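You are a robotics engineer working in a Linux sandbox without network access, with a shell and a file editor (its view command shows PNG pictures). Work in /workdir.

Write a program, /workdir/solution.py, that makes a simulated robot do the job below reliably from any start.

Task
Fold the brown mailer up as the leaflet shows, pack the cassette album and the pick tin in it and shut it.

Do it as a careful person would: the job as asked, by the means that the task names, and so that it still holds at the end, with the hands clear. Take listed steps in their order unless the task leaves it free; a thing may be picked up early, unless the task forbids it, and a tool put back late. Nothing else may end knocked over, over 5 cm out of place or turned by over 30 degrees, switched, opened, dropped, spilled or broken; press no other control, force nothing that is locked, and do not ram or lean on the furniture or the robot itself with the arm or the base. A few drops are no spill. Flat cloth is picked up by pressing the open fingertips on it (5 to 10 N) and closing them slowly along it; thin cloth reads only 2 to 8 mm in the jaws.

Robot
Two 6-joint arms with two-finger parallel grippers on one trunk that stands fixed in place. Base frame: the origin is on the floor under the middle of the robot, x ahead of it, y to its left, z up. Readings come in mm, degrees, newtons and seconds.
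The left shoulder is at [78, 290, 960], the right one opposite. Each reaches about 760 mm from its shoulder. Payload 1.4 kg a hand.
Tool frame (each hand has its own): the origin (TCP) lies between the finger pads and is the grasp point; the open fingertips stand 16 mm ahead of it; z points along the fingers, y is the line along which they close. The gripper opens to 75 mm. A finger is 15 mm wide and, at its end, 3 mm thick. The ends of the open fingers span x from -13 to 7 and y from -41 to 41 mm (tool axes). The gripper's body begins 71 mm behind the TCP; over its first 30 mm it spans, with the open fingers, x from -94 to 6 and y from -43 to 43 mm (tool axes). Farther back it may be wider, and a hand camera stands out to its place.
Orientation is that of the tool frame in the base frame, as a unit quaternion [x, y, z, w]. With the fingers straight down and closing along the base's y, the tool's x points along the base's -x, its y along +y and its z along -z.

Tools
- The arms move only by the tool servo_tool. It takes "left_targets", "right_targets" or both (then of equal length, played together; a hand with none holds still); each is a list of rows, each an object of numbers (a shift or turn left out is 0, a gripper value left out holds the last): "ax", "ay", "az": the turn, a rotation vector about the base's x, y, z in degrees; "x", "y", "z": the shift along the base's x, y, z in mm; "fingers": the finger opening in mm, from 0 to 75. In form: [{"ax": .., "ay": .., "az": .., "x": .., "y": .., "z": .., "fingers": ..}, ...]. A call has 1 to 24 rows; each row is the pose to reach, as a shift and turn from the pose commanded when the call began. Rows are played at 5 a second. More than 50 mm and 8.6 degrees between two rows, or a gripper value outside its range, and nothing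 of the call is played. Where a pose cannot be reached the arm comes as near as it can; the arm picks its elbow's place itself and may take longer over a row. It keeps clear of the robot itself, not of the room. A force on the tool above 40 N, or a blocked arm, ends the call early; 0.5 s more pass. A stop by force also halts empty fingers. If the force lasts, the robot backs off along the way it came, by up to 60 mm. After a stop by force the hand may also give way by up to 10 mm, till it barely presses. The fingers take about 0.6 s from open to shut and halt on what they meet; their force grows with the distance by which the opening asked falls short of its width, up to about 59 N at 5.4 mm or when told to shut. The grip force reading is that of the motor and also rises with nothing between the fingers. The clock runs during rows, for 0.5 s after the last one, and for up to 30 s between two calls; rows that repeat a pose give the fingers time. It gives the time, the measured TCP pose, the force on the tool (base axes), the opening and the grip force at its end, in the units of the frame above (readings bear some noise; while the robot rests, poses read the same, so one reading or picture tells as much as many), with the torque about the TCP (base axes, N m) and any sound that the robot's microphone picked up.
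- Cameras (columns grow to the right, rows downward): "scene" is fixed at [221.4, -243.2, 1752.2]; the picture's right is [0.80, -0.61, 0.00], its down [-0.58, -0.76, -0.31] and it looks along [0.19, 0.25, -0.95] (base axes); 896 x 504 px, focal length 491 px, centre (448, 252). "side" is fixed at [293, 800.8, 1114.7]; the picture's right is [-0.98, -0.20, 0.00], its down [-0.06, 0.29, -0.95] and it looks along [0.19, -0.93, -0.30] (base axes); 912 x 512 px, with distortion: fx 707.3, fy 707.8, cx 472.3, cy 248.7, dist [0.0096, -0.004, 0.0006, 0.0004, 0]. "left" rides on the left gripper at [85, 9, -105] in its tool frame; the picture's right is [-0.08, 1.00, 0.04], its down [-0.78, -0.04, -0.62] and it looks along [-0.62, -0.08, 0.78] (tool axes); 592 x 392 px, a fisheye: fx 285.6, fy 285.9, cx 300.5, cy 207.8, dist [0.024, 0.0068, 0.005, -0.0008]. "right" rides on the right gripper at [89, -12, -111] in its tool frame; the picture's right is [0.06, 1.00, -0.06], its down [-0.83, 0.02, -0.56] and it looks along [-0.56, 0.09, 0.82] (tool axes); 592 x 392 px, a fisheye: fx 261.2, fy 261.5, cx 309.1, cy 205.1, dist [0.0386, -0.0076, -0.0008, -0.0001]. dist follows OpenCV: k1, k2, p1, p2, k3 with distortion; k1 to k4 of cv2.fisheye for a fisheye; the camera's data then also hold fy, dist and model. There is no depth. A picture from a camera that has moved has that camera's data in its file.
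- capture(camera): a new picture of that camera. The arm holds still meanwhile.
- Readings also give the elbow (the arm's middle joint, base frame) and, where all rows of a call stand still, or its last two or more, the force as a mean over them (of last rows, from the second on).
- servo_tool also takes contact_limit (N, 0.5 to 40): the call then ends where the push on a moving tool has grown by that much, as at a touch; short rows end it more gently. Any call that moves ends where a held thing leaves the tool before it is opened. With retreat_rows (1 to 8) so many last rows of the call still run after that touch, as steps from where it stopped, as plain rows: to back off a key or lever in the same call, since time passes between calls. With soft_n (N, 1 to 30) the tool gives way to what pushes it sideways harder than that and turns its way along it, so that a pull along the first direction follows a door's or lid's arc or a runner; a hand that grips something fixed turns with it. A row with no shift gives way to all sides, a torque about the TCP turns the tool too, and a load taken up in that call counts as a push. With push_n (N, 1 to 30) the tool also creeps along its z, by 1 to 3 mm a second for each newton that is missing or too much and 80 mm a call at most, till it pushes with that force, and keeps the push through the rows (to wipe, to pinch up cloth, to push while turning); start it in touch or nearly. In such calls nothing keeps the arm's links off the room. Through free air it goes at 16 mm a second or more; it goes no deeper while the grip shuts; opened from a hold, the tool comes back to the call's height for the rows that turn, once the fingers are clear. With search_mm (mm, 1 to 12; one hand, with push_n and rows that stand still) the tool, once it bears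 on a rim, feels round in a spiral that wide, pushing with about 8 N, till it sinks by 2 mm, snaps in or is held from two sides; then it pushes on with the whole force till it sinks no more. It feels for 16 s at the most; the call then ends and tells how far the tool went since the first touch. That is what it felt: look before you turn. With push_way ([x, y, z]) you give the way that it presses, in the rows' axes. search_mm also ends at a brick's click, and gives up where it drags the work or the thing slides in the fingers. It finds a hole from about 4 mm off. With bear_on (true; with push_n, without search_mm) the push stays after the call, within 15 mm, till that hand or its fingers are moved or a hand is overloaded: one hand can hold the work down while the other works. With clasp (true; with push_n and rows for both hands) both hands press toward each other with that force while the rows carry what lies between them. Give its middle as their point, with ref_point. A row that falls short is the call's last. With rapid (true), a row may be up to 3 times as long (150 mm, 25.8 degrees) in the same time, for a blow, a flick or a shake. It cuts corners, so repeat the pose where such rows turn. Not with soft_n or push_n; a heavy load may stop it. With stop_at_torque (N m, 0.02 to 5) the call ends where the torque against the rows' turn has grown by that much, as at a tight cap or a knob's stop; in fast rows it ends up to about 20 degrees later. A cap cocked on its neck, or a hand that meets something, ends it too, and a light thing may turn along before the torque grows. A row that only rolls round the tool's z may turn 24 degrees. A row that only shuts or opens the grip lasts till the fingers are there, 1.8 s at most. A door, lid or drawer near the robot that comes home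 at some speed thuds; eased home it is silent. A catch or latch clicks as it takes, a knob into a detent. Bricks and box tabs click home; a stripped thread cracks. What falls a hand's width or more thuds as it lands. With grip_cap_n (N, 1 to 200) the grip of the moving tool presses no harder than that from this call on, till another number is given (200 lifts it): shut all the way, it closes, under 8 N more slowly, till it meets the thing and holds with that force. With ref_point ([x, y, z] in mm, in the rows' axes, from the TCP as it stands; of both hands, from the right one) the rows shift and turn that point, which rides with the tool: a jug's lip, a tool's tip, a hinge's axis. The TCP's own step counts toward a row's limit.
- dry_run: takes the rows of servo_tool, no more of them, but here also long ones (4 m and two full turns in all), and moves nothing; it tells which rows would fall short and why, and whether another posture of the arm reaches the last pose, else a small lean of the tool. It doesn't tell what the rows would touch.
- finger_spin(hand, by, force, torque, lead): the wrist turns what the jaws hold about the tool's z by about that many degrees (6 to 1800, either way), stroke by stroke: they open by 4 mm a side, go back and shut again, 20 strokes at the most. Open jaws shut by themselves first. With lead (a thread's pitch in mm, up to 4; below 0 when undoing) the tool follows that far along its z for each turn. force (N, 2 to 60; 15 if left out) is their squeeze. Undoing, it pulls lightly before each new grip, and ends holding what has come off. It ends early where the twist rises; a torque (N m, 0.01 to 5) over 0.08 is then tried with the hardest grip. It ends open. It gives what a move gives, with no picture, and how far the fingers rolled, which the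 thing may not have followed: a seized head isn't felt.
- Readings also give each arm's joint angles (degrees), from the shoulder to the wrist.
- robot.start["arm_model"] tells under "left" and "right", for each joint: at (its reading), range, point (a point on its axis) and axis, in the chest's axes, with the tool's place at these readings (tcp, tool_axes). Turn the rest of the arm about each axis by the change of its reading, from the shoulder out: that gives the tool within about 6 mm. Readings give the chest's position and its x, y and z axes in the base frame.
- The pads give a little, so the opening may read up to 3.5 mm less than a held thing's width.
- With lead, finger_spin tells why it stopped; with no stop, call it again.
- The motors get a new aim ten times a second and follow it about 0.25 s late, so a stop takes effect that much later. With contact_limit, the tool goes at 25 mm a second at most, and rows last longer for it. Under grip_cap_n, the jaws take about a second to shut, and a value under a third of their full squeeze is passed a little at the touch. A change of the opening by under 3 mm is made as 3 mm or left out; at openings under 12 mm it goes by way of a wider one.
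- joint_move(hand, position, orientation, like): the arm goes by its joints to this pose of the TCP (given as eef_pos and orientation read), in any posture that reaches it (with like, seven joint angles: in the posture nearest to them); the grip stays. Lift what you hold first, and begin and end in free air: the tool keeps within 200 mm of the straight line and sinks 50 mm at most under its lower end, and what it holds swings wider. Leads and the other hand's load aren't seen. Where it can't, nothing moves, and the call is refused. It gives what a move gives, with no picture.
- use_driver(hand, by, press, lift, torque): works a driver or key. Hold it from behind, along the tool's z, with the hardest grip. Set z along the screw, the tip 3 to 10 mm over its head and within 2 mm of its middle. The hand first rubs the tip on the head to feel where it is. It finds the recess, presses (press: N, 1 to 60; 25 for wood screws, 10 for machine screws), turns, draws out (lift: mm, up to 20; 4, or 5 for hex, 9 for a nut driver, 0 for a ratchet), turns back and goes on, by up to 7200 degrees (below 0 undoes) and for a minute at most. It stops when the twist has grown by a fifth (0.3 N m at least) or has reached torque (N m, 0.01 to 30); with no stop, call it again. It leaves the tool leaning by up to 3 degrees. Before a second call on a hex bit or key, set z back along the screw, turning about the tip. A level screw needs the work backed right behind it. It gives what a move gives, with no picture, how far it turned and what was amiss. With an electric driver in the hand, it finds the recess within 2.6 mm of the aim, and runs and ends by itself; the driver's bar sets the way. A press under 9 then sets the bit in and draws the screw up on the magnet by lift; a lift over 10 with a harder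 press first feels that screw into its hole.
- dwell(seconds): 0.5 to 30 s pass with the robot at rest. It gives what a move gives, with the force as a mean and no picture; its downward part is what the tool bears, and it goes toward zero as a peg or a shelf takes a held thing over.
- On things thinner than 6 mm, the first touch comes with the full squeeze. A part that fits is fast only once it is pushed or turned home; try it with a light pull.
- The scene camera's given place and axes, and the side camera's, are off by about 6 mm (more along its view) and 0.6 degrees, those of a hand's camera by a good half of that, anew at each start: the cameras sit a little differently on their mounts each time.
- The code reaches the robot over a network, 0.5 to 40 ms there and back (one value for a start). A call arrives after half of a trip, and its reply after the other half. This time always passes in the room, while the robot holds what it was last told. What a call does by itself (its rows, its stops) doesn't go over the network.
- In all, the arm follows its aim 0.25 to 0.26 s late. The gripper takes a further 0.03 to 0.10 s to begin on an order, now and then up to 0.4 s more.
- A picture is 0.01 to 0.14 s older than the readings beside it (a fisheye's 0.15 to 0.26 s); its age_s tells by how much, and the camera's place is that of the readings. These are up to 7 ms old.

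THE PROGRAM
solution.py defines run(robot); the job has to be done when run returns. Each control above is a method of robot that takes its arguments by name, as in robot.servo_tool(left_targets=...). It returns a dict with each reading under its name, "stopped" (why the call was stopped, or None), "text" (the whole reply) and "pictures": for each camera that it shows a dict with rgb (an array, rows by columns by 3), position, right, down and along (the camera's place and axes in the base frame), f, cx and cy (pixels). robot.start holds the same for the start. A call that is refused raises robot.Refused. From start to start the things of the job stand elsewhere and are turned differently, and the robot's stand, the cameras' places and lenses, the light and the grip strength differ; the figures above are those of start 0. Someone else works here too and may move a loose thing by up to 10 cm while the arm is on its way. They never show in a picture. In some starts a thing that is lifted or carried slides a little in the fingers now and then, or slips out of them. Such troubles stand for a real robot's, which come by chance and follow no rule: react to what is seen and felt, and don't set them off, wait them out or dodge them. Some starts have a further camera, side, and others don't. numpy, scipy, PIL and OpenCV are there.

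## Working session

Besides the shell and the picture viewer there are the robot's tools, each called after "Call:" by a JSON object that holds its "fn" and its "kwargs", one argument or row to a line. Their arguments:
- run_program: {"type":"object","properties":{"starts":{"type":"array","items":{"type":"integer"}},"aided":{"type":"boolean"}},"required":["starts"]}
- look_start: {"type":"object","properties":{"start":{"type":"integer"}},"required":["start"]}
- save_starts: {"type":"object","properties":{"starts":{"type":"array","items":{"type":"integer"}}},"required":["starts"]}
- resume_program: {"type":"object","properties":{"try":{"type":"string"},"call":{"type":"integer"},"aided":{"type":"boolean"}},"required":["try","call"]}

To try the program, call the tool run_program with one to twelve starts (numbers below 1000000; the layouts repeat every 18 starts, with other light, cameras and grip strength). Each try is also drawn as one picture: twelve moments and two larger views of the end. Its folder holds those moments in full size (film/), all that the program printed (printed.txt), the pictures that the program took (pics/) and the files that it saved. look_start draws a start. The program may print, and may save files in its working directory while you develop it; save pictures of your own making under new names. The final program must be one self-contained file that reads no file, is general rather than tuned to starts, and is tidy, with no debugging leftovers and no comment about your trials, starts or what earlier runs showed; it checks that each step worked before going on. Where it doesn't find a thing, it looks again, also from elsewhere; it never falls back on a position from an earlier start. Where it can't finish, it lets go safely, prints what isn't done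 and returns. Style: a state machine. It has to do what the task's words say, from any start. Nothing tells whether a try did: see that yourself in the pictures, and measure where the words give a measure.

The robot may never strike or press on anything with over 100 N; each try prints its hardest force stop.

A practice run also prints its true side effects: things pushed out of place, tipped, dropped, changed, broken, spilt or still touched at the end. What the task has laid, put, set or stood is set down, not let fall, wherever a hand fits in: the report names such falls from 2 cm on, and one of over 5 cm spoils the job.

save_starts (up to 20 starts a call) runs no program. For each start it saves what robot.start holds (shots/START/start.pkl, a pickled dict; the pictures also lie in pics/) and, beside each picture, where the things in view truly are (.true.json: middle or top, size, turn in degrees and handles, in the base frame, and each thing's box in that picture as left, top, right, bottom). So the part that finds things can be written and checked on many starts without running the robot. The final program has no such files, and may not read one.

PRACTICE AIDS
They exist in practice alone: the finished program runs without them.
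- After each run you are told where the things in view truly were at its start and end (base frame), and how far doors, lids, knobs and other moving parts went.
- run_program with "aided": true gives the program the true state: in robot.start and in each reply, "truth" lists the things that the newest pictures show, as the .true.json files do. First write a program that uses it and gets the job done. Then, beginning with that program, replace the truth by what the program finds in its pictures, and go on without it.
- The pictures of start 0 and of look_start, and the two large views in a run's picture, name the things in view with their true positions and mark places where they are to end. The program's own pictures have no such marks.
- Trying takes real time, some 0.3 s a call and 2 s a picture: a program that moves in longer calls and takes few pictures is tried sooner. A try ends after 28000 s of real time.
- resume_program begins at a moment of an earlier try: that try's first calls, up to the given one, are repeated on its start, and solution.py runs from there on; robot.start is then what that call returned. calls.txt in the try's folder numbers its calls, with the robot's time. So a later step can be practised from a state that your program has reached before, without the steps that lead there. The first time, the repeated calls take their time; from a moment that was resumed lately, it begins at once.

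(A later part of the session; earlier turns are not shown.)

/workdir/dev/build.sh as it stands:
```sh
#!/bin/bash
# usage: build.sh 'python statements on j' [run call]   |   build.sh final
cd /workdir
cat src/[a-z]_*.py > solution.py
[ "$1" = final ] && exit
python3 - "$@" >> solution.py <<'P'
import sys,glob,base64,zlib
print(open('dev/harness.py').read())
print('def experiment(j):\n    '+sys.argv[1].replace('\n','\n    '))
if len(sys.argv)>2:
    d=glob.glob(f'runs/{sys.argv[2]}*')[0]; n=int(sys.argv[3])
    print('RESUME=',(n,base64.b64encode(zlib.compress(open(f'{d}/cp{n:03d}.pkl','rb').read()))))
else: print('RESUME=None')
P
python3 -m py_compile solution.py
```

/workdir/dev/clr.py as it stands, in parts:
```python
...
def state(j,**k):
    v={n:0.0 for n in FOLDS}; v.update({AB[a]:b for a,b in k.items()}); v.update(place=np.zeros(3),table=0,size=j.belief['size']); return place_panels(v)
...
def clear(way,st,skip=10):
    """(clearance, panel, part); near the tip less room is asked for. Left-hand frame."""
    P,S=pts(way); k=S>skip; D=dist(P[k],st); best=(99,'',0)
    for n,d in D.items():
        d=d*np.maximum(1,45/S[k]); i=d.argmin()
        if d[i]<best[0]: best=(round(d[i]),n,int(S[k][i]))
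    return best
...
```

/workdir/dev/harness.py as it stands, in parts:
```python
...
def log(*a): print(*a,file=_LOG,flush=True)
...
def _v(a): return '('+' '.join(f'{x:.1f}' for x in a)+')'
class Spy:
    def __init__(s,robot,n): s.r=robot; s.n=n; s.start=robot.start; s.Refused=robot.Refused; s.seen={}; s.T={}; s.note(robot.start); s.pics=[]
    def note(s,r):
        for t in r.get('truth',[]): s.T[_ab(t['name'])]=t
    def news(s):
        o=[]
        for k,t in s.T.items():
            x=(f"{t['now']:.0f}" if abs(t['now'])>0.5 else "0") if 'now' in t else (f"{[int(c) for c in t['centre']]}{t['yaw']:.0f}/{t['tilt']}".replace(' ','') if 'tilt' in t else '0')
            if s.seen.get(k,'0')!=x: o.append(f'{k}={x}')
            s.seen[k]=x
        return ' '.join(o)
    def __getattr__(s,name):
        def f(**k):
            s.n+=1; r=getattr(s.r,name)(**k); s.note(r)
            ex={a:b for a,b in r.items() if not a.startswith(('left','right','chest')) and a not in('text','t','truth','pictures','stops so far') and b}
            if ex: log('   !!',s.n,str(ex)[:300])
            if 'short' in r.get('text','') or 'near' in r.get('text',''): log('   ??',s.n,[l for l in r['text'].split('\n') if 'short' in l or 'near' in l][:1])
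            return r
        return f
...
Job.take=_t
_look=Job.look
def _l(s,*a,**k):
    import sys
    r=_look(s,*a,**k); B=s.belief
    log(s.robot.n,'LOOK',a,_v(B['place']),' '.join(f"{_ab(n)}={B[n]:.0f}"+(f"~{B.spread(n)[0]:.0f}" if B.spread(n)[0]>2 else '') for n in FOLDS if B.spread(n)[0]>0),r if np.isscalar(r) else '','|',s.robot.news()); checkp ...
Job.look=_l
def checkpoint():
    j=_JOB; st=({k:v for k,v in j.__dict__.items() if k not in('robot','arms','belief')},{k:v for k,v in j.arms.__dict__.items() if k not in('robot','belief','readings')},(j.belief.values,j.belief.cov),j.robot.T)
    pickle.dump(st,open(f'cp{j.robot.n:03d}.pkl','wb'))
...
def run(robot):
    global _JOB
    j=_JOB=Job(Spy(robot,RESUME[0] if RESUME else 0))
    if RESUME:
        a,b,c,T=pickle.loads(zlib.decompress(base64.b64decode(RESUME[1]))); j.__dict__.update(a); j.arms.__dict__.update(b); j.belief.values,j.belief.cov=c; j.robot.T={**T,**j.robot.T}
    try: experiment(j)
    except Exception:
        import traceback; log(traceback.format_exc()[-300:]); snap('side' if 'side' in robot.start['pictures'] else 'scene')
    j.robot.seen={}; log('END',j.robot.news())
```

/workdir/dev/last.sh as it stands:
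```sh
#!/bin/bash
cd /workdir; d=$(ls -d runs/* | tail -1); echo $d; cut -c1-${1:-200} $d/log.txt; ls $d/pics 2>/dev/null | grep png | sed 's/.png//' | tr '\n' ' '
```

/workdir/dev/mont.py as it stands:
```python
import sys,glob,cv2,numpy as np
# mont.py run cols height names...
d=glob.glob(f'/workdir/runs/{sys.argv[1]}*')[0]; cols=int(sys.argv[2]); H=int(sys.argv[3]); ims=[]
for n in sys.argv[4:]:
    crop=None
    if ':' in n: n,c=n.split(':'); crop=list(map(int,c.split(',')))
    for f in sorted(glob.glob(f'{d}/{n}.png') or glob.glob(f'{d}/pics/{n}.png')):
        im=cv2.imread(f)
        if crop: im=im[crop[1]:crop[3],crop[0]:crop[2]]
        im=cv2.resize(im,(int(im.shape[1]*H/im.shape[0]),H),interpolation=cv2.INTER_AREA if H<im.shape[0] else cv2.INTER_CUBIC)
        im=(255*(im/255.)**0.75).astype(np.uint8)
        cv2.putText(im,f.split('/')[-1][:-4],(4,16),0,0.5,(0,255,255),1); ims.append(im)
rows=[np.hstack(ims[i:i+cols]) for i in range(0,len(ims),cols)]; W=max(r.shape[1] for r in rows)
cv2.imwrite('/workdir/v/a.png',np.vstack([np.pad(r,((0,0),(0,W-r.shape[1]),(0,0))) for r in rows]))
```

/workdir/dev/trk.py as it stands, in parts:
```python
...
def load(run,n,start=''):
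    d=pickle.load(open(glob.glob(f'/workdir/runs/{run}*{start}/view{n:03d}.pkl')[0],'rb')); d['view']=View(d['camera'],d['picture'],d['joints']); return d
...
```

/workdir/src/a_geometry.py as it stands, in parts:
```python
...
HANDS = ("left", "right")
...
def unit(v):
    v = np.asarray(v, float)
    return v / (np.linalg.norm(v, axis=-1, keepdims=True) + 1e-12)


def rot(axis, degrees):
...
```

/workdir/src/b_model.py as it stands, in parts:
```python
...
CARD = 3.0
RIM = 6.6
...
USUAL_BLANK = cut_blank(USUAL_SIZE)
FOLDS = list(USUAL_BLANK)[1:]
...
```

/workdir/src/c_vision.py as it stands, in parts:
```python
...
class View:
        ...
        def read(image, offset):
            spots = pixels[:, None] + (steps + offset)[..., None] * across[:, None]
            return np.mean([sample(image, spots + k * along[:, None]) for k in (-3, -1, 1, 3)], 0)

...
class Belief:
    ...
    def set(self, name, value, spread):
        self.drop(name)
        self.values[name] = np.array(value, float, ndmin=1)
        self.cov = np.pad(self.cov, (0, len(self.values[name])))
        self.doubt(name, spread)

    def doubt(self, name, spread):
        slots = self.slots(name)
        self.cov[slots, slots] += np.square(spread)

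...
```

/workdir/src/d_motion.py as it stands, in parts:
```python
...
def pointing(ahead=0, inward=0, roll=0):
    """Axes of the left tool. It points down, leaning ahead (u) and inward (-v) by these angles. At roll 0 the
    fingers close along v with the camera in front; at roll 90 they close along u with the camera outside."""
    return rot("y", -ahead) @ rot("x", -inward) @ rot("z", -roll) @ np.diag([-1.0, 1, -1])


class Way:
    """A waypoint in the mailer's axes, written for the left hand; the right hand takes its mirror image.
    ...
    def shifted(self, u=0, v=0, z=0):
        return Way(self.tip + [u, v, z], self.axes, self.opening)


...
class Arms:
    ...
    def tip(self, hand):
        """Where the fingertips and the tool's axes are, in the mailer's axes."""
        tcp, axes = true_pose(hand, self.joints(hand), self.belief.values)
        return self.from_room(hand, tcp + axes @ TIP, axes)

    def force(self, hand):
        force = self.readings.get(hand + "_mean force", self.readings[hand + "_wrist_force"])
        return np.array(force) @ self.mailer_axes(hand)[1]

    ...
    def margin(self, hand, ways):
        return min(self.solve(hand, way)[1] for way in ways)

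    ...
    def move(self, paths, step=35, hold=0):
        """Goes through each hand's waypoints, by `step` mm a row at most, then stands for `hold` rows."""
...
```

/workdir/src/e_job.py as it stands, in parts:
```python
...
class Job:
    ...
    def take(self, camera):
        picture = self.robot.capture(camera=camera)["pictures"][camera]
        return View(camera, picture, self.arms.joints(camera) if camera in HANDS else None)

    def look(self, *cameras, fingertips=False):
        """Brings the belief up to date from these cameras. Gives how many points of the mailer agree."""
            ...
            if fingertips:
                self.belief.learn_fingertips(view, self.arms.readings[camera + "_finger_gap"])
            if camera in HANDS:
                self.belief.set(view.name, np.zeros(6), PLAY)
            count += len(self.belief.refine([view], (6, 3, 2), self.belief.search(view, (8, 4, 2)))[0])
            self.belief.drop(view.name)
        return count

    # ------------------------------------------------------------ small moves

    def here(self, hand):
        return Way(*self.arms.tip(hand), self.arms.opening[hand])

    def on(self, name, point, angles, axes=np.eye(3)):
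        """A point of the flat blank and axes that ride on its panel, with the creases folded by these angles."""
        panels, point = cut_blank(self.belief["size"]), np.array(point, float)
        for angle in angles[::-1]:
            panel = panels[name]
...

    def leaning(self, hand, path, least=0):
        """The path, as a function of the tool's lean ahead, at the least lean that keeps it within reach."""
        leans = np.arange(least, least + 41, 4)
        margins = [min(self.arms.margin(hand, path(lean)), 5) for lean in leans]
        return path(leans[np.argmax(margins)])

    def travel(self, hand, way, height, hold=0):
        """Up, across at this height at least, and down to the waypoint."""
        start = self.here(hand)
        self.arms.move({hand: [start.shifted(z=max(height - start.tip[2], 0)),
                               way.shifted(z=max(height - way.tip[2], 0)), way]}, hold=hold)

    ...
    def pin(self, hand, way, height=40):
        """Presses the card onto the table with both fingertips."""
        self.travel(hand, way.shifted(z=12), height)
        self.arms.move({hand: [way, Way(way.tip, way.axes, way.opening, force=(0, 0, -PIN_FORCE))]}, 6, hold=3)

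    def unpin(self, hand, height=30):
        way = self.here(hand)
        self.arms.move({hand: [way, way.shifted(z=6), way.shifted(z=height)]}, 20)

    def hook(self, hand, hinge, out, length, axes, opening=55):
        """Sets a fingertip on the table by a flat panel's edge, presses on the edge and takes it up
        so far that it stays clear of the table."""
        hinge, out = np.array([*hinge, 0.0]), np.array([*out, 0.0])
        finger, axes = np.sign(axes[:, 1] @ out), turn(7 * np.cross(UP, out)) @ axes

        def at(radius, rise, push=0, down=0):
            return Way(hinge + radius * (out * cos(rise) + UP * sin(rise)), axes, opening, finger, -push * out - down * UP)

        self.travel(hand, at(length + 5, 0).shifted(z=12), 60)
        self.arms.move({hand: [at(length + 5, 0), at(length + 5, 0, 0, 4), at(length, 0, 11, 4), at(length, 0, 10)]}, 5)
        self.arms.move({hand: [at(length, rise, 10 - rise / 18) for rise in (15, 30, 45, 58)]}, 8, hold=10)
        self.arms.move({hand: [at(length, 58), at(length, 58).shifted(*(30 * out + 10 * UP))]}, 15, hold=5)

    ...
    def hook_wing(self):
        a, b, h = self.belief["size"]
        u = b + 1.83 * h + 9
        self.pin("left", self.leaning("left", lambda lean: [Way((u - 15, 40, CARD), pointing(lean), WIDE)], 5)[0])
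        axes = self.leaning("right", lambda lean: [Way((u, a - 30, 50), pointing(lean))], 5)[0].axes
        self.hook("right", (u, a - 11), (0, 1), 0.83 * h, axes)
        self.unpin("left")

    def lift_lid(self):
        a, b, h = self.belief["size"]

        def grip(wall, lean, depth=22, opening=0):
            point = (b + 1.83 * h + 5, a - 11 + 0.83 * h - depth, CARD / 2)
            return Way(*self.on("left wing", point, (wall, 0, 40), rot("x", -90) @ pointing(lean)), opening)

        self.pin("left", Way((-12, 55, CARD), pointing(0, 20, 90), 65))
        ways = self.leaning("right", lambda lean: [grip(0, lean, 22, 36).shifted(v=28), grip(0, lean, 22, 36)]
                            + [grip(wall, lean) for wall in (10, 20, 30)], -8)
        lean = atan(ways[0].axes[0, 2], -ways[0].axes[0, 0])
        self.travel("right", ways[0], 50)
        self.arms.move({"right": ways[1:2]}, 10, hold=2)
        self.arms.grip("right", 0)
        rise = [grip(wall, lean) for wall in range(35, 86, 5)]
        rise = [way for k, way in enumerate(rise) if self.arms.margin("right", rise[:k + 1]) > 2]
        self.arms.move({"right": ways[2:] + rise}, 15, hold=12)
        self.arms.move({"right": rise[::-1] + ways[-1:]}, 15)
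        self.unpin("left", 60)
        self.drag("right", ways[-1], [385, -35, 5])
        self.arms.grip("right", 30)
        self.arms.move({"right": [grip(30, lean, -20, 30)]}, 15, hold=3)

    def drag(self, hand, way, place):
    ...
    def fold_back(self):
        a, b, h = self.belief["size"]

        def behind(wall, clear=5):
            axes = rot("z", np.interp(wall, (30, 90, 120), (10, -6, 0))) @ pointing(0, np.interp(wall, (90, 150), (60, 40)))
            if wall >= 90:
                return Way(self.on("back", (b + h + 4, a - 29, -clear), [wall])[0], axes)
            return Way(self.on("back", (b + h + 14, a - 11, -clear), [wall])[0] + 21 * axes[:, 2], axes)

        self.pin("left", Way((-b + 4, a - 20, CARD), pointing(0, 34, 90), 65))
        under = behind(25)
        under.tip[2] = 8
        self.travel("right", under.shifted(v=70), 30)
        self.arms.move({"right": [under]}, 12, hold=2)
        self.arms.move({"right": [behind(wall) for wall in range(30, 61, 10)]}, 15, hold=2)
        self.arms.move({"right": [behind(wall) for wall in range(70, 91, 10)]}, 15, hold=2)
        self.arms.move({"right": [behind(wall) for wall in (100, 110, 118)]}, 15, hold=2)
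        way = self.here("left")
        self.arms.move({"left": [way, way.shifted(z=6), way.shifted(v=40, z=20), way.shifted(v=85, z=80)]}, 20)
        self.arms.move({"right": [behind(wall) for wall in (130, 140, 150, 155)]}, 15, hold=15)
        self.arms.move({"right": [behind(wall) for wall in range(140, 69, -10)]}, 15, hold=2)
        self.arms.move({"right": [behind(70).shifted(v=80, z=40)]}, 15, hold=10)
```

View /workdir/v/a.png

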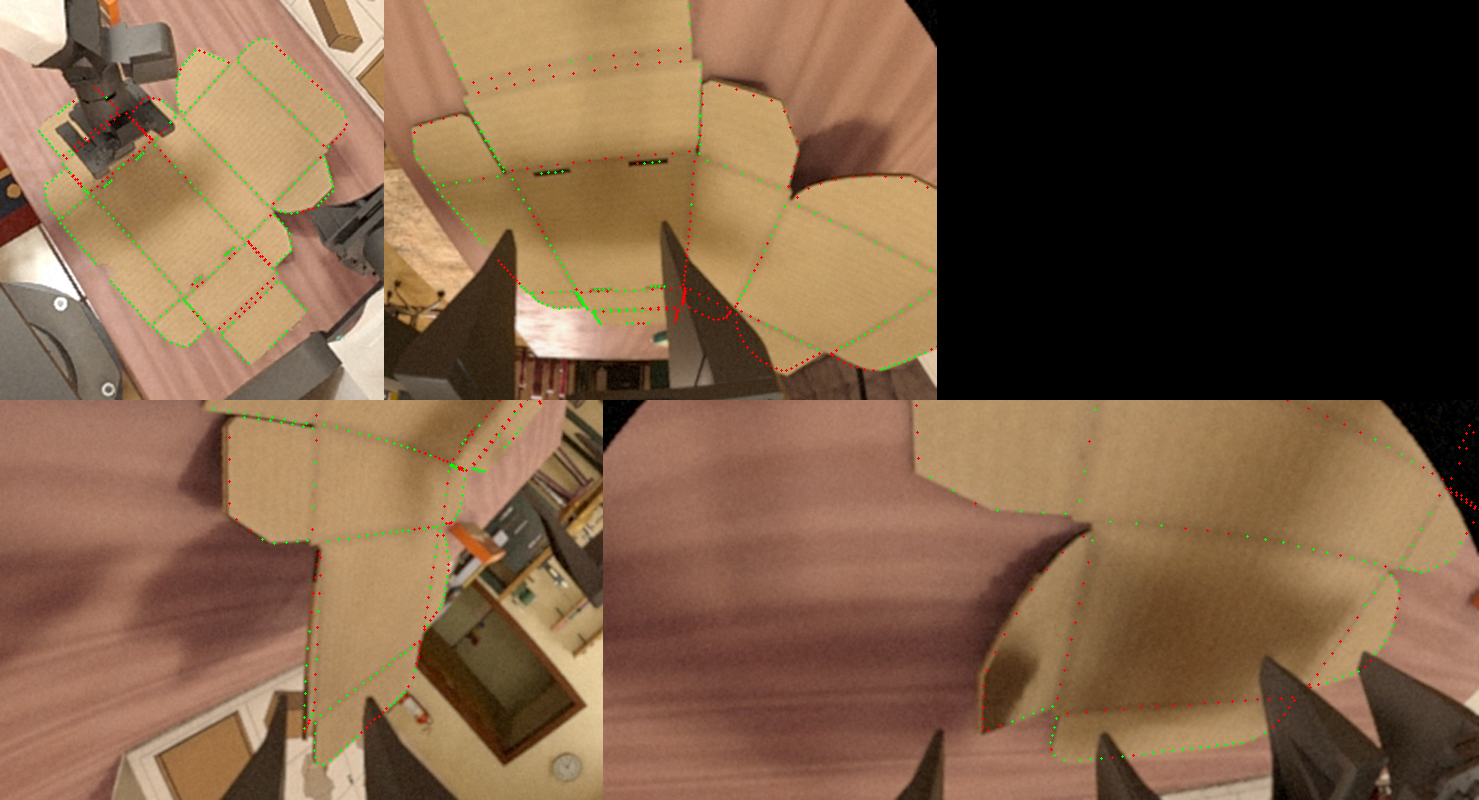

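```bash
cd /workdir && python3 - <<'P'
s=open('src/e_job.py').read()
s=s.replace('''    # ------------------------------------------------------------ small moves
''','''    def check(self, cameras, folds):
        """Looks at the mailer after a step that should have left these folds at these angles, give or take."""
        self.belief.doubt("place", [3, 3, 1.5])
        for name, (angle, spread) in folds.items():
            self.belief.set(name, angle, spread)
        self.look(*cameras)

    # ------------------------------------------------------------ small moves
''')
s=s.replace('''        self.unpin("left")

    def lift_lid''','''        self.unpin("left")
        self.check(["right"], {"right wing": (20, 15)})

    def lift_lid''')
s=s.replace('''[grip(30, lean, -20, 30)]}, 15, hold=3)
''','''[grip(30, lean, -20, 30)]}, 15, hold=5)
        self.check(HANDS, {"right wing": (30, 8), "back": (25, 10), "lid": (0, 3)})
''')
i=s.index('        self.pin("left", Way((-b + 4')
s=s[:i]+'''        self.pin("left", Way((12 - b, -15, CARD), pointing(50, 0, 90)))
        under = behind(self.belief["back"] - 6)
        under.tip[2] = max(under.tip[2], 8)
        self.travel("right", under.shifted(v=70), 30)
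        self.arms.move({"right": [under]}, 12, hold=2)
        self.arms.move({"right": [behind(wall) for wall in range(40, 91, 10)]}, 15, hold=2)
        self.arms.move({"right": [behind(wall) for wall in (100, 110, 120)]}, 15, hold=2)
        self.arms.move({"right": [behind(wall) for wall in (130, 140, 152)]}, 15, hold=15)
        self.arms.move({"right": [behind(wall) for wall in range(140, 69, -10)]}, 15, hold=2)
        self.arms.move({"right": [behind(70).shifted(v=80, z=40)]}, 15, hold=10)
        self.unpin("left")
        self.check(["right", "scene"], {"back": (85, 12), "lid": (0, 6), "right wing": (30, 8), "right back ear": (0, 5)})

    def hook_front(self):
        a, b, h = self.belief["size"]
        self.pin("left", Way((15, 22, CARD), pointing(10, 34, 90)))
        self.travel("right", Way((-b, a + 60, 110), pointing(0, 34, 90)), 110)
        self.hook("right", (-b, 50), (-1, 0), h - 1, pointing(0, 34, 90))
        self.check(["right"], {"front": (20, 15)})

    def fold_front(self):
        a, b, h = self.belief["size"]

        def before(wall):
            axes = pointing(np.interp(wall, (90, 150), (30, 15)), 34, 90)
            if wall >= 65:
                return Way(self.on("front", (15 - b - h, 50, -5), [wall])[0], axes)
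            return Way(self.on("front", (1 - b - h, 59, 0), [wall])[0] + axes @ [0, 6, 17], axes)

        first = before(self.belief["front"])
        self.travel("right", first.shifted(u=-20), 30)
        self.arms.move({"right": [first] + [before(wall) for wall in range(40, 91, 10)]}, 10, hold=2)
        self.arms.move({"right": [before(wall) for wall in range(100, 151, 10)]}, 15, hold=15)
        self.arms.move({"right": [before(wall) for wall in range(140, 59, -10)] + [before(60).shifted(-20, 0, 50)]}, 15, hold=10)
        self.check(["right", "left"], {"front": (85, 12)})
'''
open('src/e_job.py','w').write(s)
P
python3 -c "
from dev.clr import *
print(pointing(0,0,90))"
dev/build.sh 'j.check(HANDS, {"right wing": (30, 8), "back": (25, 10), "lid": (0, 3)}); j.fold_back(); need("B",70); j.hook_front(); need("F",15); j.fold_front(); snap("side")' 024 41
```

```text
[[-0.  1.  0.]
 [ 1.  0.  0.]
 [ 0.  0. -1.]]
```

```bash
cd /workdir && sed -i 's/axes @ \[0, 6, 17\]/axes @ [0, -6, 17]/' src/e_job.py && dev/build.sh 'j.check(HANDS, {"right wing": (30, 8), "back": (25, 10), "lid": (0, 3)}); j.fold_back(); need("B",70); j.hook_front(); need("F",15); j.fold_front(); snap("side")' 024 41
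```

```text
(no output)
```

Call:
{"fn": "resume_program", "kwargs": {
  "try": "024_start0",
  "call": 41,
  "aided": true
}}

```text
start 0: the program ran to its end; ended at 125 s after 23 calls; force stops 0; side effects: order is still touched; picture: runs/025_start0/film.png
truly, at the start (base frame, mm): brown mailer middle [386.0, 23.0, 739.0], turned -93.0 degrees; cassette album middle [509.0, 304.0, 771.0], turned -88.0 degrees; brown mailer inside top [390.0, 23.0, 740.0], turned -93.0 degrees; pick tin middle [470.0, -324.0, 746.0], turned 140.0 degrees; brown mailer left front ear middle [308.0, 147.0, 739.0], turned to -0.0 degrees (shut 90.0, open 0.0); brown mailer left outer wall middle [393.0, 151.0, 739.0], turned to -0.0 degrees (shut 90.0, open 0.0); brown mailer left wall top middle [394.0, 183.0, 739.0], turned to 0.0 degrees (shut 90.0, open 0.0); brown mailer front wall middle [301.0, 27.0, 739.0], turned to 0.0 degrees (shut 90.0, open 0.0); brown mailer left inner wall middle [396.0, 215.0, 739.0], turned to 0.0 degrees (shut 90.0, open 0.0); brown mailer left back ear middle [477.0, 139.0, 739.0], turned to 0.0 degrees (shut 90.0, open 0.0); brown mailer back wall middle [472.0, 19.0, 739.0], turned to -0.0 degrees (shut 90.0, open 0.0); brown mailer right front ear middle [296.0, -93.0, 739.0], turned to -0.0 degrees (shut 90.0, open 0.0); brown mailer right outer wall middle [380.0, -104.0, 739.0], turned to -0.0 degrees (shut 90.0, open 0.0); brown mailer left lid wing middle [562.0, 123.0, 739.0], turned to 0.0 degrees (shut 90.0, open 0.0); brown mailer lid middle [556.0, 15.0, 739.0], turned to -0.0 degrees (shut 90.0, open 0.0); brown mailer right wall top middle [378.0, -137.0, 739.0], turned to 0.0 degrees (shut 90.0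, open 0.0)
truly, at the end (base frame, mm): brown mailer middle [399.0, -37.0, 739.0], turned -84.0 degrees; cassette album middle [509.0, 304.0, 771.0], turned -88.0 degrees; brown mailer inside top [403.0, -37.0, 740.0], turned -84.0 degrees; pick tin middle [470.0, -324.0, 746.0], turned 140.0 degrees; brown mailer back wall middle [463.0, -30.0, 767.0], turned to 75.5 degrees (shut 90.0, open 0.0); brown mailer front wall middle [314.0, -47.0, 740.0], turned to 1.2 degrees (shut 90.0, open 0.0); brown mailer right front ear middle [329.0, -166.0, 740.0], turned to 0.0 degrees (shut 90.0, open 0.0); brown mailer left outer wall middle [385.0, 90.0, 739.0], turned to 0.1 degrees (shut 90.0, open 0.0); brown mailer left back ear middle [450.0, 90.0, 766.0], turned to -3.8 degrees (shut 90.0, open 0.0); brown mailer lid middle [483.0, -28.0, 849.0], turned to 1.1 degrees (shut 90.0, open 0.0); brown mailer left wall top middle [381.0, 122.0, 739.0], turned to 0.1 degrees (shut 90.0, open 0.0); brown mailer left front ear middle [302.0, 73.0, 740.0], turned to 1.0 degrees (shut 90.0, open 0.0); brown mailer left lid wing middle [470.0, 80.0, 850.0], turned to 0.1 degrees (shut 90.0, open 0.0); brown mailer right outer wall middle [414.0, -164.0, 739.0], turned to 0.0 degrees (shut 90.0, open 0.0); brown mailer right back ear middle [477.0, -149.0, 766.0], turned to -3.8 degrees (shut 90.0, open 0.0); brown mailer right wall top middle [417.0, -196.0, 739.0], turned to -0.0 degrees (shut 90.0, open 0.0)
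truly, parts that move: brown mailer left front ear turns from 90 (shut) to 0 (open) degrees: -0 at the start, -0 to 1 on the way, 1 at the end; brown mailer left outer wall turns from 90 (shut) to 0 (open) degrees: -0 at the start, -0 to 1 on the way, 0.1 at the end; brown mailer left wall top turns from 90 (shut) to 0 (open) degrees: 0 at the start, 0 to 0.1 on the way, 0.1 at the end; brown mailer front wall turns from 90 (shut) to 0 (open) degrees: 0 at the start, 0 to 1.2 on the way, 1.2 at the end; brown mailer left inner wall turns from 90 (shut) to 0 (open) degrees: 0 at the start, 0 to 0 on the way, 0 at the end; brown mailer left back ear turns from 90 (shut) to 0 (open) degrees: 0 at the start, -3.8 to 0.1 on the way, -3.8 at the end; brown mailer back wall turns from 90 (shut) to 0 (open) degrees: -0 at the start, -0 to 142.5 on the way, 75.5 at the end; brown mailer right front ear turns from 90 (shut) to 0 (open) degrees: -0 at the start, -0 to -0 on the way, 0 at the end
```

```bash
cd /workdir && dev/last.sh; python3 dev/mont.py 025 2 400 '*side:250,0,912,512'
```

```text
runs/025_start0
43 LOOK ('left', 'right') (388.7 -33.7 4.8) b=31 L=1 rw=31 361 | bm=[391,-37,739]-85/0 ca=[509,304,771]-88/0 pt=[470,-324,746]140/0 lfe=1 low=1 B=31 rlw=32
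44 travel l(-43.1 -19.6 15.4) e(1.7 -4.6 0.4) F(0.1 0.1 0.7)  
45 pin l(-42.8 -16.1 2.2) e(1.9 -1.1 -0.8) F(-4.0 -0.4 19.6)  bm=[393,-37,739]-85/0
46 travel r(130.5 140.1 16.8) e(1.4 0.8 0.5) F(-2.1 0.0 0.4)  
47 fold_back r(127.1 70.1 13.9) e(-2.0 0.8 -2.4) F(-0.1 1.6 -1.4)  low=0 rlw=45
48 fold_back r(69.8 70.9 61.2) e(6.5 1.6 -3.7) F(4.8 1.8 -1.0)  bm=[393,-37,740]-85/1 F=1 B=83 L=1 rlw=32
49 fold_back r(33.7 67.4 61.4) e(3.0 -1.9 1.7) F(3.4 1.7 0.6)  bm=[393,-37,739]-85/0 B=118
50 fold_back r(11.6 66.1 42.9) e(7.7 -3.2 5.9) F(3.3 3.8 6.4)  B=142 L=3 rbe=-17
51 fold_back r(87.7 70.0 56.5) e(-0.0 0.9 -1.2) F(-2.5 -0.2 0.9)  B=77 L=1 rbe=-4
52 fold_back r(88.5 150.1 98.0) e(0.7 1.0 0.3) F(-3.2 -1.1 0.5)  
53 unpin l(-39.4 -17.2 31.3) e(3.1 -1.2 -1.1) F(0.3 -2.1 -1.3)  bm=[395,-36,739]-85/0 B=76
55 LOOK ('right', 'scene') (392.6 -32.6 4.8) b=78 L=-1 rbe=-2 rw=25 481 | 
56 travel l(14.1 26.0 12.5) e(-0.9 4.0 -2.5) F(1.2 1.3 0.3)  lbe=-4
57 pin l(13.9 25.9 0.1) e(-1.1 3.9 -2.9) F(-3.4 6.1 27.7)  bm=[395,-37,739]-85/0
58 travel r(-58.6 157.1 109.7) e(-1.8 -1.1 -0.3) F(2.5 0.1 0.2)  
59 travel r(-99.9 54.0 12.5) e(-7.1 4.0 -2.9) F(0.3 0.4 0.4)  
60 hook r(-92.7 53.2 4.7) e(-4.8 3.2 1.4) F(-12.1 9.4 23.1)  
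61 hook r(-30.1 46.7 63.2) e(30.3 -3.3 10.4) F(-1.3 0.2 0.0)  bm=[399,-37,739]-84/0
62 hook r(-91.8 50.6 61.1) e(-1.4 0.6 -1.7) F(1.3 -0.2 -0.6)  
63 LOOK ('right',) (395.1 -31.6 6.5) f=3 b=78 L=-1 rbe=-2 rw=25 160 | 
de")
                                                                                                                           ~~~~^^^^^^^^
  File "solution.py", line 901, in need
    if not lo<=x<=hi: raise Failed(f'{k}={x}')
                      ^^^^^^^^^^^^^^^^^^^^^^^^
<run_path>.Failed: F=1.2

64 snap ('scene',) 
END bm=[399,-37,739]-84/0 ca=[509,304,771]-88/0 pt=[470,-324,746]140/0 lfe=1 F=1 lbe=-4 B=76 L=1 rbe=-4 rlw=32
056_right 057_left 058_right 073_right 074_scene 085_right 086_scene Traceback (most recent call last):
  File "/workdir/dev/mont.py", line 13, in <module>
    rows=[np.hstack(ims[i:i+cols]) for i in range(0,len(ims),cols)]; W=max(r.shape[1] for r in rows)
                                                                       ~~~^^^^^^^^^^^^^^^^^^^^^^^^^^
ValueError: max() iterable argument is empty
```

```bash
cd /workdir && python3 - <<'P'
from dev.clr import *
import itertools
j=job((395,0,0)); a,b,h=j.belief['size']
def ear(sgn,e,axes,off=7,rho=40,z=27,W=80):
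    return Way(j.on('left back ear' if sgn>0 else 'left front ear',(sgn*(b+z),a-3.3+rho,-off),(W,e))[0],axes)
for e in(-10,20,50,90,120,140):
    R=[]
    for psi,lean,roll in itertools.product(range(-75,31,15),range(25,61,5),(-30,-15,0,15,30)):
        w=ear(1,e,rot('z',-psi)@pointing(0,lean,roll))
        if low(w,225)<80: continue
        c=min(clear(w,state(j,F=82,B=B,lbe=e,lfe=80,lw=lw),19) for B,lw in((76,0),(88,0),(76,35),(88,35)))
        R.append((c,psi,lean,roll,round(j.arms.margin('left',[w]))))
    R.sort(key=lambda r:-r[0][0]); print(e,[(r[0][0],*r[1:]) for r in R[:5]],'| roll0',[(r[0][:2],*r[1:]) for r in R if r[3]==0][:2])
P
```

```text
-10 [(14, 30, 40, 0, -6), (13, 30, 40, -15, -7), (11, 0, 35, 0, 46), (9, 30, 35, -30, 1), (9, 30, 40, 15, -4)] | roll0 [((14, 'left wing'), 30, 40, 0, -6), ((11, 'left back ear'), 0, 35, 0, 46)]
20 [(13, 0, 35, 0, 50), (12, -15, 35, 15, 56), (10, -30, 35, 15, 62), (10, 15, 35, -15, 32), (9, -45, 40, 30, 51)] | roll0 [((13, 'left wing'), 0, 35, 0, 50), ((7, 'left back ear'), -60, 30, 0, 42)]
50 [(14, -45, 50, 30, 38), (14, -30, 40, 15, 55), (14, -30, 45, 30, 52), (13, -15, 40, 15, 52), (13, 0, 40, 0, 48)] | roll0 [((13, 'left wing'), 0, 40, 0, 48), ((5, 'left wing'), -60, 30, 0, 40)]
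90 [(22, -45, 55, 30, 33), (22, -45, 60, 30, 30), (22, -30, 60, 30, 39), (19, -60, 45, 15, 32), (18, -60, 50, 30, 30)] | roll0 [((16, 'left back ear'), -75, 35, 0, 20), ((14, 'left front ear'), -75, 40, 0, 20)]
120 [(17, -75, 35, -15, 1), (14, -75, 30, -30, -15), (14, -75, 40, 0, 17), (14, -75, 45, 15, 32), (14, -60, 40, -30, 3)] | roll0 [((14, 'front'), -75, 40, 0, 17), ((13, 'left front ear'), -60, 45, 0, 32)]
140 [(12, -75, 30, -30, -16), (12, -75, 40, -15, 0), (11, -75, 35, -15, 0), (11, -45, 55, -15, 30), (10, -75, 35, -30, -16)] | roll0 [((10, 'left wing'), -75, 40, 0, 16), ((8, 'left front ear'), -60, 50, 0, 32)]
```

```bash
cd /workdir && python3 - <<'P'
s=open('src/e_job.py').read()
s=s.replace('''    def leaning(self''','''    def against(self, name, edge, angles, axes, depth=15, clear=5):
        """The shut fingers against a panel's outer side, reaching `depth` past this point of its edge."""
        point, panel_axes = self.on(name, (*edge, 0), angles)
        normal, inward = -panel_axes[:, 2], -panel_axes @ USUAL_BLANK[name].out
        if axes[:, 2] @ normal > 0:
            along = np.cross(normal, inward)
            inward = unit(axes[:, 2] - along * (axes[:, 2] @ along))
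            normal = np.cross(inward, along)
        return Way(point + depth * inward + clear * normal, axes)

    def leaning(self''')
s=s.replace("def hook(self, hand, hinge, out, length, axes, opening=55)","def hook(self, hand, hinge, out, length, axes, opening=30)")
s=s.replace("(130, 140, 152)","(130, 140, 148)")
i=s.index('    def hook_front')
s=s[:i]+'''    def hold_base(self, hand, u=0):
        self.pin(hand, Way((u, 25, CARD), pointing(0, 30, 90)), 85)

    def hook_front(self):
        a, b, h = self.belief["size"]
        self.hold_base("left", 25)
        self.travel("right", Way((-b, a + 60, 110), pointing(0, 0, 90)), 110)
        self.hook("right", (-b, 45), (-1, 0), h - 1, pointing(0, 0, 90))
        self.check(["right"], {"front": (20, 15)})

    def fold_front(self):
        a, b, h = self.belief["size"]

        def before(wall):
            return self.against("front", (1 - b - h, 55), [wall], pointing(np.interp(wall, (90, 140), (30, 20)), 10, 90))

        first = before(self.belief["front"])
        self.travel("right", first.shifted(u=-20), 30)
        self.arms.move({"right": [first] + [before(wall) for wall in range(40, 91, 10)]}, 10, hold=2)
        self.arms.move({"right": [before(wall) for wall in (100, 115, 130, 146)]}, 15, hold=15)
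        self.arms.move({"right": [before(wall) for wall in range(130, 59, -10)] + [before(60).shifted(-10, 0, 50)]}, 15, hold=10)
        self.check(["right"], {"front": (80, 12)})

    def fold_front_ear(self, hand):
        a, b, h = self.belief["size"]
        wall = self.belief["front"]

        def at(ear):
            return self.against("left front ear", (-b - 30, a - 3.3 + 0.92 * b), (wall, ear),
                                pointing(np.interp(ear, (0, 100), (18, 0)), np.interp(ear, (0, 100), (20, 34)), 90), 13, 7)

        self.travel(hand, at(-15), 85)
        self.arms.move({hand: [at(ear) for ear in range(0, 91, 15)]}, 15, hold=2)
        self.arms.move({hand: [at(ear) for ear in (105, 120, 135, 145)]}, 15, hold=15)
        self.arms.move({hand: [at(ear) for ear in range(120, 44, -15)] + [at(45).shifted(z=55)]}, 15, hold=6)
        self.check([hand], {hand + " front ear": (80, 15), "front": (wall, 5)})

    def fold_back_ear(self, hand):
        a, b, h = self.belief["size"]
        wall = self.belief["back"]

        def at(ear):
            swing, lean, roll = (np.interp(ear, (20, 50, 90, 130), keys) for keys in ((0, 30, 45, 60), (35, 42, 50, 47), (0, 15, 20, 0)))
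            return Way(self.on("left back ear", (b + 27, a + 0.92 * b - 17, -6), (wall, ear))[0], rot("z", swing) @ pointing(0, lean, roll))

        self.travel(hand, at(-15).shifted(-50, 50, 60), 85)
        self.arms.move({hand: [at(-15).shifted(5, 40, 50), at(-15)]}, 20)
        self.arms.move({hand: [at(ear) for ear in range(0, 91, 15)]}, 15, hold=2)
        self.arms.move({hand: [at(ear) for ear in (105, 120, 135, 145)]}, 15, hold=15)
        self.arms.move({hand: [at(ear) for ear in range(120, 44, -15)] + [at(45).shifted(-30, 50, 55)]}, 15, hold=6)
        self.check([hand], {hand + " back ear": (80, 15), "back": (wall, 5)})

    def hook_side(self, hand):
        a, b, h = self.belief["size"]
        self.hook(hand, (0, a + h + RIM), (0, 1), h + 2.5 - RIM, pointing(10))
        self.check([hand], {hand + " outer": (3, 4), hand + " rim": (8, 6), hand + " inner": (8, 6)})

    def roll_side(self, hand):
        a, b, h = self.belief["size"]

        def at(outer, inner):
            axes = pointing(20, np.interp(outer + inner, (70, 170), (32, 0)))
            way = self.against("left inner", (-6, a + 2 * h + 2.5), (outer, inner / 2, inner / 2), axes)
            way.tip[2] = max(way.tip[2], 6)
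            return way

        def astride(inner):
            point = self.on("left inner", (-6, a + 2 * h - 13, -2), (90, inner / 2, inner / 2))[0]
            return Way(point, pointing(20), max(a + 4 - point[1], 14), -1)

        first = at(self.belief[hand + " outer"], self.belief[hand + " rim"] + self.belief[hand + " inner"])
        self.travel(hand, first.shifted(v=12), 30)
        self.arms.move({hand: [first, at(8, 30), at(10, 45), at(15, 60), at(30, 70)]}, 10, hold=2)
        self.arms.move({hand: [at(45, 70), at(60, 70), at(75, 70), at(90, 70)]}, 10, hold=2)
        self.arms.move({hand: [at(90, 90), astride(95), astride(110)]}, 10, hold=2)
        self.arms.move({hand: [astride(inner) for inner in (125, 140, 155)]}, 6, hold=2)
        self.arms.move({hand: [astride(inner) for inner in (168, 180)]}, 6, hold=2)
        self.arms.grip(hand, 5)
        self.arms.move({hand: [self.here(hand)]})
        self.arms.grip(hand, 30)
        self.arms.move({hand: [self.here(hand).shifted(-20, 0, 70)]}, 20, hold=5)
        self.check([hand], {hand + " outer": (88, 4), hand + " rim": (88, 6), hand + " inner": (88, 6)})
'''
open('src/e_job.py','w').write(s)
s=open('dev/harness.py').read()
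s=s.replace("log(traceback.format_exc()[-300:])","log(' | '.join(l.strip()[:150] for l in traceback.format_exc().split('\\n')[-9:] if not l.startswith('    ')))")
s=s.replace("for n in FOLDS if B.spread(n)[0]>0)","for n in FOLDS if abs(B[n]-_OLD.get(n,0))>2 or B.spread(n)[0]>3)").replace("'|',s.robot.news()); checkpoint()","'|',s.robot.news()); _OLD.update({n:B[n] for n in FOLDS}); checkpoint()").replace("_look=Job.look","_look=Job.look; _OLD={}")
s=s.replace("""o+=f"{h[0]}{_v(p)} e{_v(p-paths[h][-1].tip)} F{_v(s.force(h))} \"""","""o+=f"{h[0]}{_i(p)} e{_i(p-paths[h][-1].tip)} F{_i(s.force(h))} \"""").replace("class Spy:","def _i(a): return '('+' '.join(str(round(x)) for x in a)+')'\nclass Spy:")
open('dev/harness.py','w').write(s)
P
dev/build.sh 'j.hook_front(); need("F",15); j.fold_front(); need("F",65); j.fold_front_ear("right"); j.fold_back_ear("right"); snap("scene"); need("rbe",55); need("rfe",55); j.hook_side("right"); j.roll_side("right"); snap("side","left")' 025 55
```

```text
(no output)
```

Call:
{"fn": "resume_program", "kwargs": {
  "try": "025_start0",
  "call": 55,
  "aided": true
}}

```text
start 0: the program ran to its end; ended at 171 s after 26 calls; force stops 0; side effects: order is still touched; picture: runs/026_start0/film.png
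truly, at the start (base frame, mm): brown mailer middle [386.0, 23.0, 739.0], turned -93.0 degrees; cassette album middle [509.0, 304.0, 771.0], turned -88.0 degrees; brown mailer inside top [390.0, 23.0, 740.0], turned -93.0 degrees; pick tin middle [470.0, -324.0, 746.0], turned 140.0 degrees; brown mailer left front ear middle [308.0, 147.0, 739.0], turned to -0.0 degrees (shut 90.0, open 0.0); brown mailer left outer wall middle [393.0, 151.0, 739.0], turned to -0.0 degrees (shut 90.0, open 0.0); brown mailer left wall top middle [394.0, 183.0, 739.0], turned to 0.0 degrees (shut 90.0, open 0.0); brown mailer front wall middle [301.0, 27.0, 739.0], turned to 0.0 degrees (shut 90.0, open 0.0); brown mailer left inner wall middle [396.0, 215.0, 739.0], turned to 0.0 degrees (shut 90.0, open 0.0); brown mailer left back ear middle [477.0, 139.0, 739.0], turned to 0.0 degrees (shut 90.0, open 0.0); brown mailer back wall middle [472.0, 19.0, 739.0], turned to -0.0 degrees (shut 90.0, open 0.0); brown mailer right front ear middle [296.0, -93.0, 739.0], turned to -0.0 degrees (shut 90.0, open 0.0); brown mailer right outer wall middle [380.0, -104.0, 739.0], turned to -0.0 degrees (shut 90.0, open 0.0); brown mailer left lid wing middle [562.0, 123.0, 739.0], turned to 0.0 degrees (shut 90.0, open 0.0); brown mailer lid middle [556.0, 15.0, 739.0], turned to -0.0 degrees (shut 90.0, open 0.0); brown mailer right wall top middle [378.0, -137.0, 739.0], turned to 0.0 degrees (shut 90.0, open 0.0)
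truly, at the end (base frame, mm): brown mailer middle [405.0, -38.0, 739.0], turned -80.0 degrees; cassette album middle [509.0, 304.0, 771.0], turned -88.0 degrees; brown mailer inside top [409.0, -38.0, 740.0], turned -80.0 degrees; pick tin middle [470.0, -324.0, 746.0], turned 140.0 degrees; brown mailer back wall middle [477.0, -26.0, 763.0], turned to 55.8 degrees (shut 90.0, open 0.0); brown mailer left back ear middle [457.0, 92.0, 761.0], turned to -3.8 degrees (shut 90.0, open 0.0); brown mailer left outer wall middle [383.0, 87.0, 739.0], turned to 0.1 degrees (shut 90.0, open 0.0); brown mailer right inner wall middle [439.0, -228.0, 739.0], turned to -0.0 degrees (shut 90.0, open 0.0); brown mailer front wall middle [335.0, -51.0, 764.0], turned to 58.1 degrees (shut 90.0, open 0.0); brown mailer right wall top middle [433.0, -196.0, 739.0], turned to -0.0 degrees (shut 90.0, open 0.0); brown mailer right outer wall middle [427.0, -164.0, 739.0], turned to 0.0 degrees (shut 90.0, open 0.0); brown mailer right front ear middle [373.0, -146.0, 776.0], turned to 77.5 degrees (shut 90.0, open 0.0); brown mailer lid middle [523.0, -18.0, 833.0], turned to 0.1 degrees (shut 90.0, open 0.0); brown mailer right back ear middle [499.0, -144.0, 761.0], turned to -3.9 degrees (shut 90.0, open 0.0); brown mailer left front ear middle [315.0, 67.0, 763.0], turned to 0.9 degrees (shut 90.0, open 0.0); brown mailer left wall top middle [377.0, 119.0, 739.0], turned to 0.1 degrees (shut 90.0, open 0.0)
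truly, parts that move: brown mailer left front ear turns from 90 (shut) to 0 (open) degrees: -0 at the start, -0 to 1 on the way, 0.9 at the end; brown mailer left outer wall turns from 90 (shut) to 0 (open) degrees: -0 at the start, -0 to 0.7 on the way, 0.1 at the end; brown mailer left wall top turns from 90 (shut) to 0 (open) degrees: 0 at the start, 0 to 0.1 on the way, 0.1 at the end; brown mailer front wall turns from 90 (shut) to 0 (open) degrees: 0 at the start, 0 to 119.9 on the way, 58.1 at the end; brown mailer left inner wall turns from 90 (shut) to 0 (open) degrees: 0 at the start, 0 to 0 on the way, 0 at the end; brown mailer left back ear turns from 90 (shut) to 0 (open) degrees: 0 at the start, -3.8 to 0.1 on the way, -3.8 at the end; brown mailer back wall turns from 90 (shut) to 0 (open) degrees: -0 at the start, -0 to 142.5 on the way, 55.8 at the end; brown mailer right front ear turns from 90 (shut) to 0 (open) degrees: -0 at the start, -0 to 138.2 on the way, 77.5 at the end
```

```bash
cd /workdir && dev/last.sh
```

```text
runs/026_start0
56 travel l(23 29 14) e(-2 4 -1) F(0 0 -1)  bm=[395,-36,739]-85/0 ca=[509,304,771]-88/0 pt=[470,-324,746]140/0 lfe=1 F=1 lbe=-4 B=73 L=1 rbe=-4 rlw=32
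57 pin l(26 28 1) e(1 3 -2) F(-2 4 24)  B=72
58 travel r(-58 157 109) e(-1 -1 -1) F(1 -1 0)  
59 travel r(-109 49 14) e(-4 4 0) F(0 -1 0)  
60 hook r(-94 47 5) e(6 2 3) F(-7 0 4)  
   ?? 61 ['right hand out of reach, approached as far as the arm can: row 8 (row 8: the arm would meet the other arm; short by 5.0 mm and 1.0 degrees)']
61 hook r(-74 48 48) e(-1 3 -3) F(-5 2 0)  bm=[397,-37,739]-84/0 F=48 L=0
62 hook r(-107 46 58) e(-5 1 -3) F(1 -1 -1)  F=20
63 LOOK ('right',) (393.8 -31.5 6.0) f=19 b=78 rbe=-2 rw=25 133 | 
   ?? 64 ["right hand out of reach, approached as far as the arm can: row 6 (row 6: the arm would meet the robot's body; short by 7.0 mm and 0.0 degrees)"]
64 travel r(-139 60 4) e(-9 5 1) F(1 0 1) M-5  
65 fold_front r(-83 61 40) e(-20 6 -5) F(-8 1 4)  bm=[402,-38,739]-81/0 F=53 B=73
66 fold_front r(-30 57 34) e(-6 2 3) F(-4 1 5)  bm=[404,-39,739]-81/0 F=120 B=72
67 fold_front r(-97 53 91) e(-3 -2 5) F(1 0 -1)  F=66
68 LOOK ('right',) (400.7 -33.7 9.1) f=66 109 | 
69 travel r(-107 136 19) e(-15 1 0) F(0 1 0)  
70 fold_front_ear r(-36 104 48) e(-3 1 3) F(-1 1 0)  F=67 rfe=88
71 fold_front_ear r(-45 70 44) e(-3 2 3) F(2 0 0)  F=58 rfe=138
72 fold_front_ear r(-52 127 98) e(-3 -2 5) F(0 0 -1)  rfe=78
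73 LOOK ('right',) (402.2 -32.4 9.5) f=57 rfe=78 124 | 
74 travel r(27 180 88) e(-2 0 4) F(-3 0 0)  
75 fold_back_ear r(84 135 33) e(5 5 9) F(4 9 9)  bm=[405,-39,739]-80/0 B=53 rbe=-7
76 fold_back_ear r(19 100 39) e(-6 -2 3) F(1 0 -1)  bm=[405,-38,739]-80/0 B=56 rbe=-4
77 fold_back_ear r(31 66 36) e(-4 -2 2) F(0 0 1)  
78 fold_back_ear r(6 177 90) e(-5 0 3) F(0 0 -1)  
79 LOOK ('right',) (404.1 -34.0 10.3) b=58 rbe=59 188 | 
80 snap ('scene',) 
File "solution.py", line 984, in experiment | File "solution.py", line 972, in need | <run_path>.Failed: rbe=-3.9 | 
81 snap ('scene',) 
END bm=[405,-38,739]-80/0 ca=[509,304,771]-88/0 pt=[470,-324,746]140/0 lfe=1 F=58 lbe=-4 B=56 rfe=78 rbe=-4 rlw=32
076_scene 087_right 093_right 100_right 108_right 109_scene 110_scene 
```

```bash
cd /workdir && tail -3 runs/026*/calls.txt | cut -c1-300; ls runs/026_start0 | grep -v pkl; python3 - <<'P'
from dev.trk import *
for n in(58,59,63,64,68,69):
    st=pickle.load(open(f'runs/026_start0/cp{n:03d}.pkl','rb'))[1]; print(n,st['aim']['right'],st['lead']['right']*10)
P
python3 dev/mont.py 026 2 400 '093_right' '109_scene:300,100,620,400'
```

```text
79 170.4 s capture
80 171.0 s capture
81 171.1 s capture
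calls.txt
film
film.png
log.txt
pics
printed.txt
solution.py
58 [ 28.6  16.7 112.5  50.4  92.3 -68.3] [ 1.5 -2.7  2.7 -4.2  4.5 -4.5]
59 [ 52.4  29.9 120.3  24.6  97.2 -44.7] [ 1.5  2.7  2.7 -4.2  4.5  4.5]
63 [ 52.   23.  116.9  34.8  97.2 -45.1] [ 1.5 -2.7  2.7  4.2  3.9  4.5]
64 [ 61.6  21.5 151.6 -20.3 109.8 -43.1] [ 1.5  2.7  2.7 -4.2  4.5  4.5]
68 [ 54.9   4.2 142.2   4.7 106.8 -49.3] [ 1.5 -2.7 -2.7  4.2  4.5  4.5]
69 [ 23.6  12.7 149.5  -4.9  77.1 -77.8] [ 0.1  2.7  2.7 -4.2 -3.9 -2.9]
```

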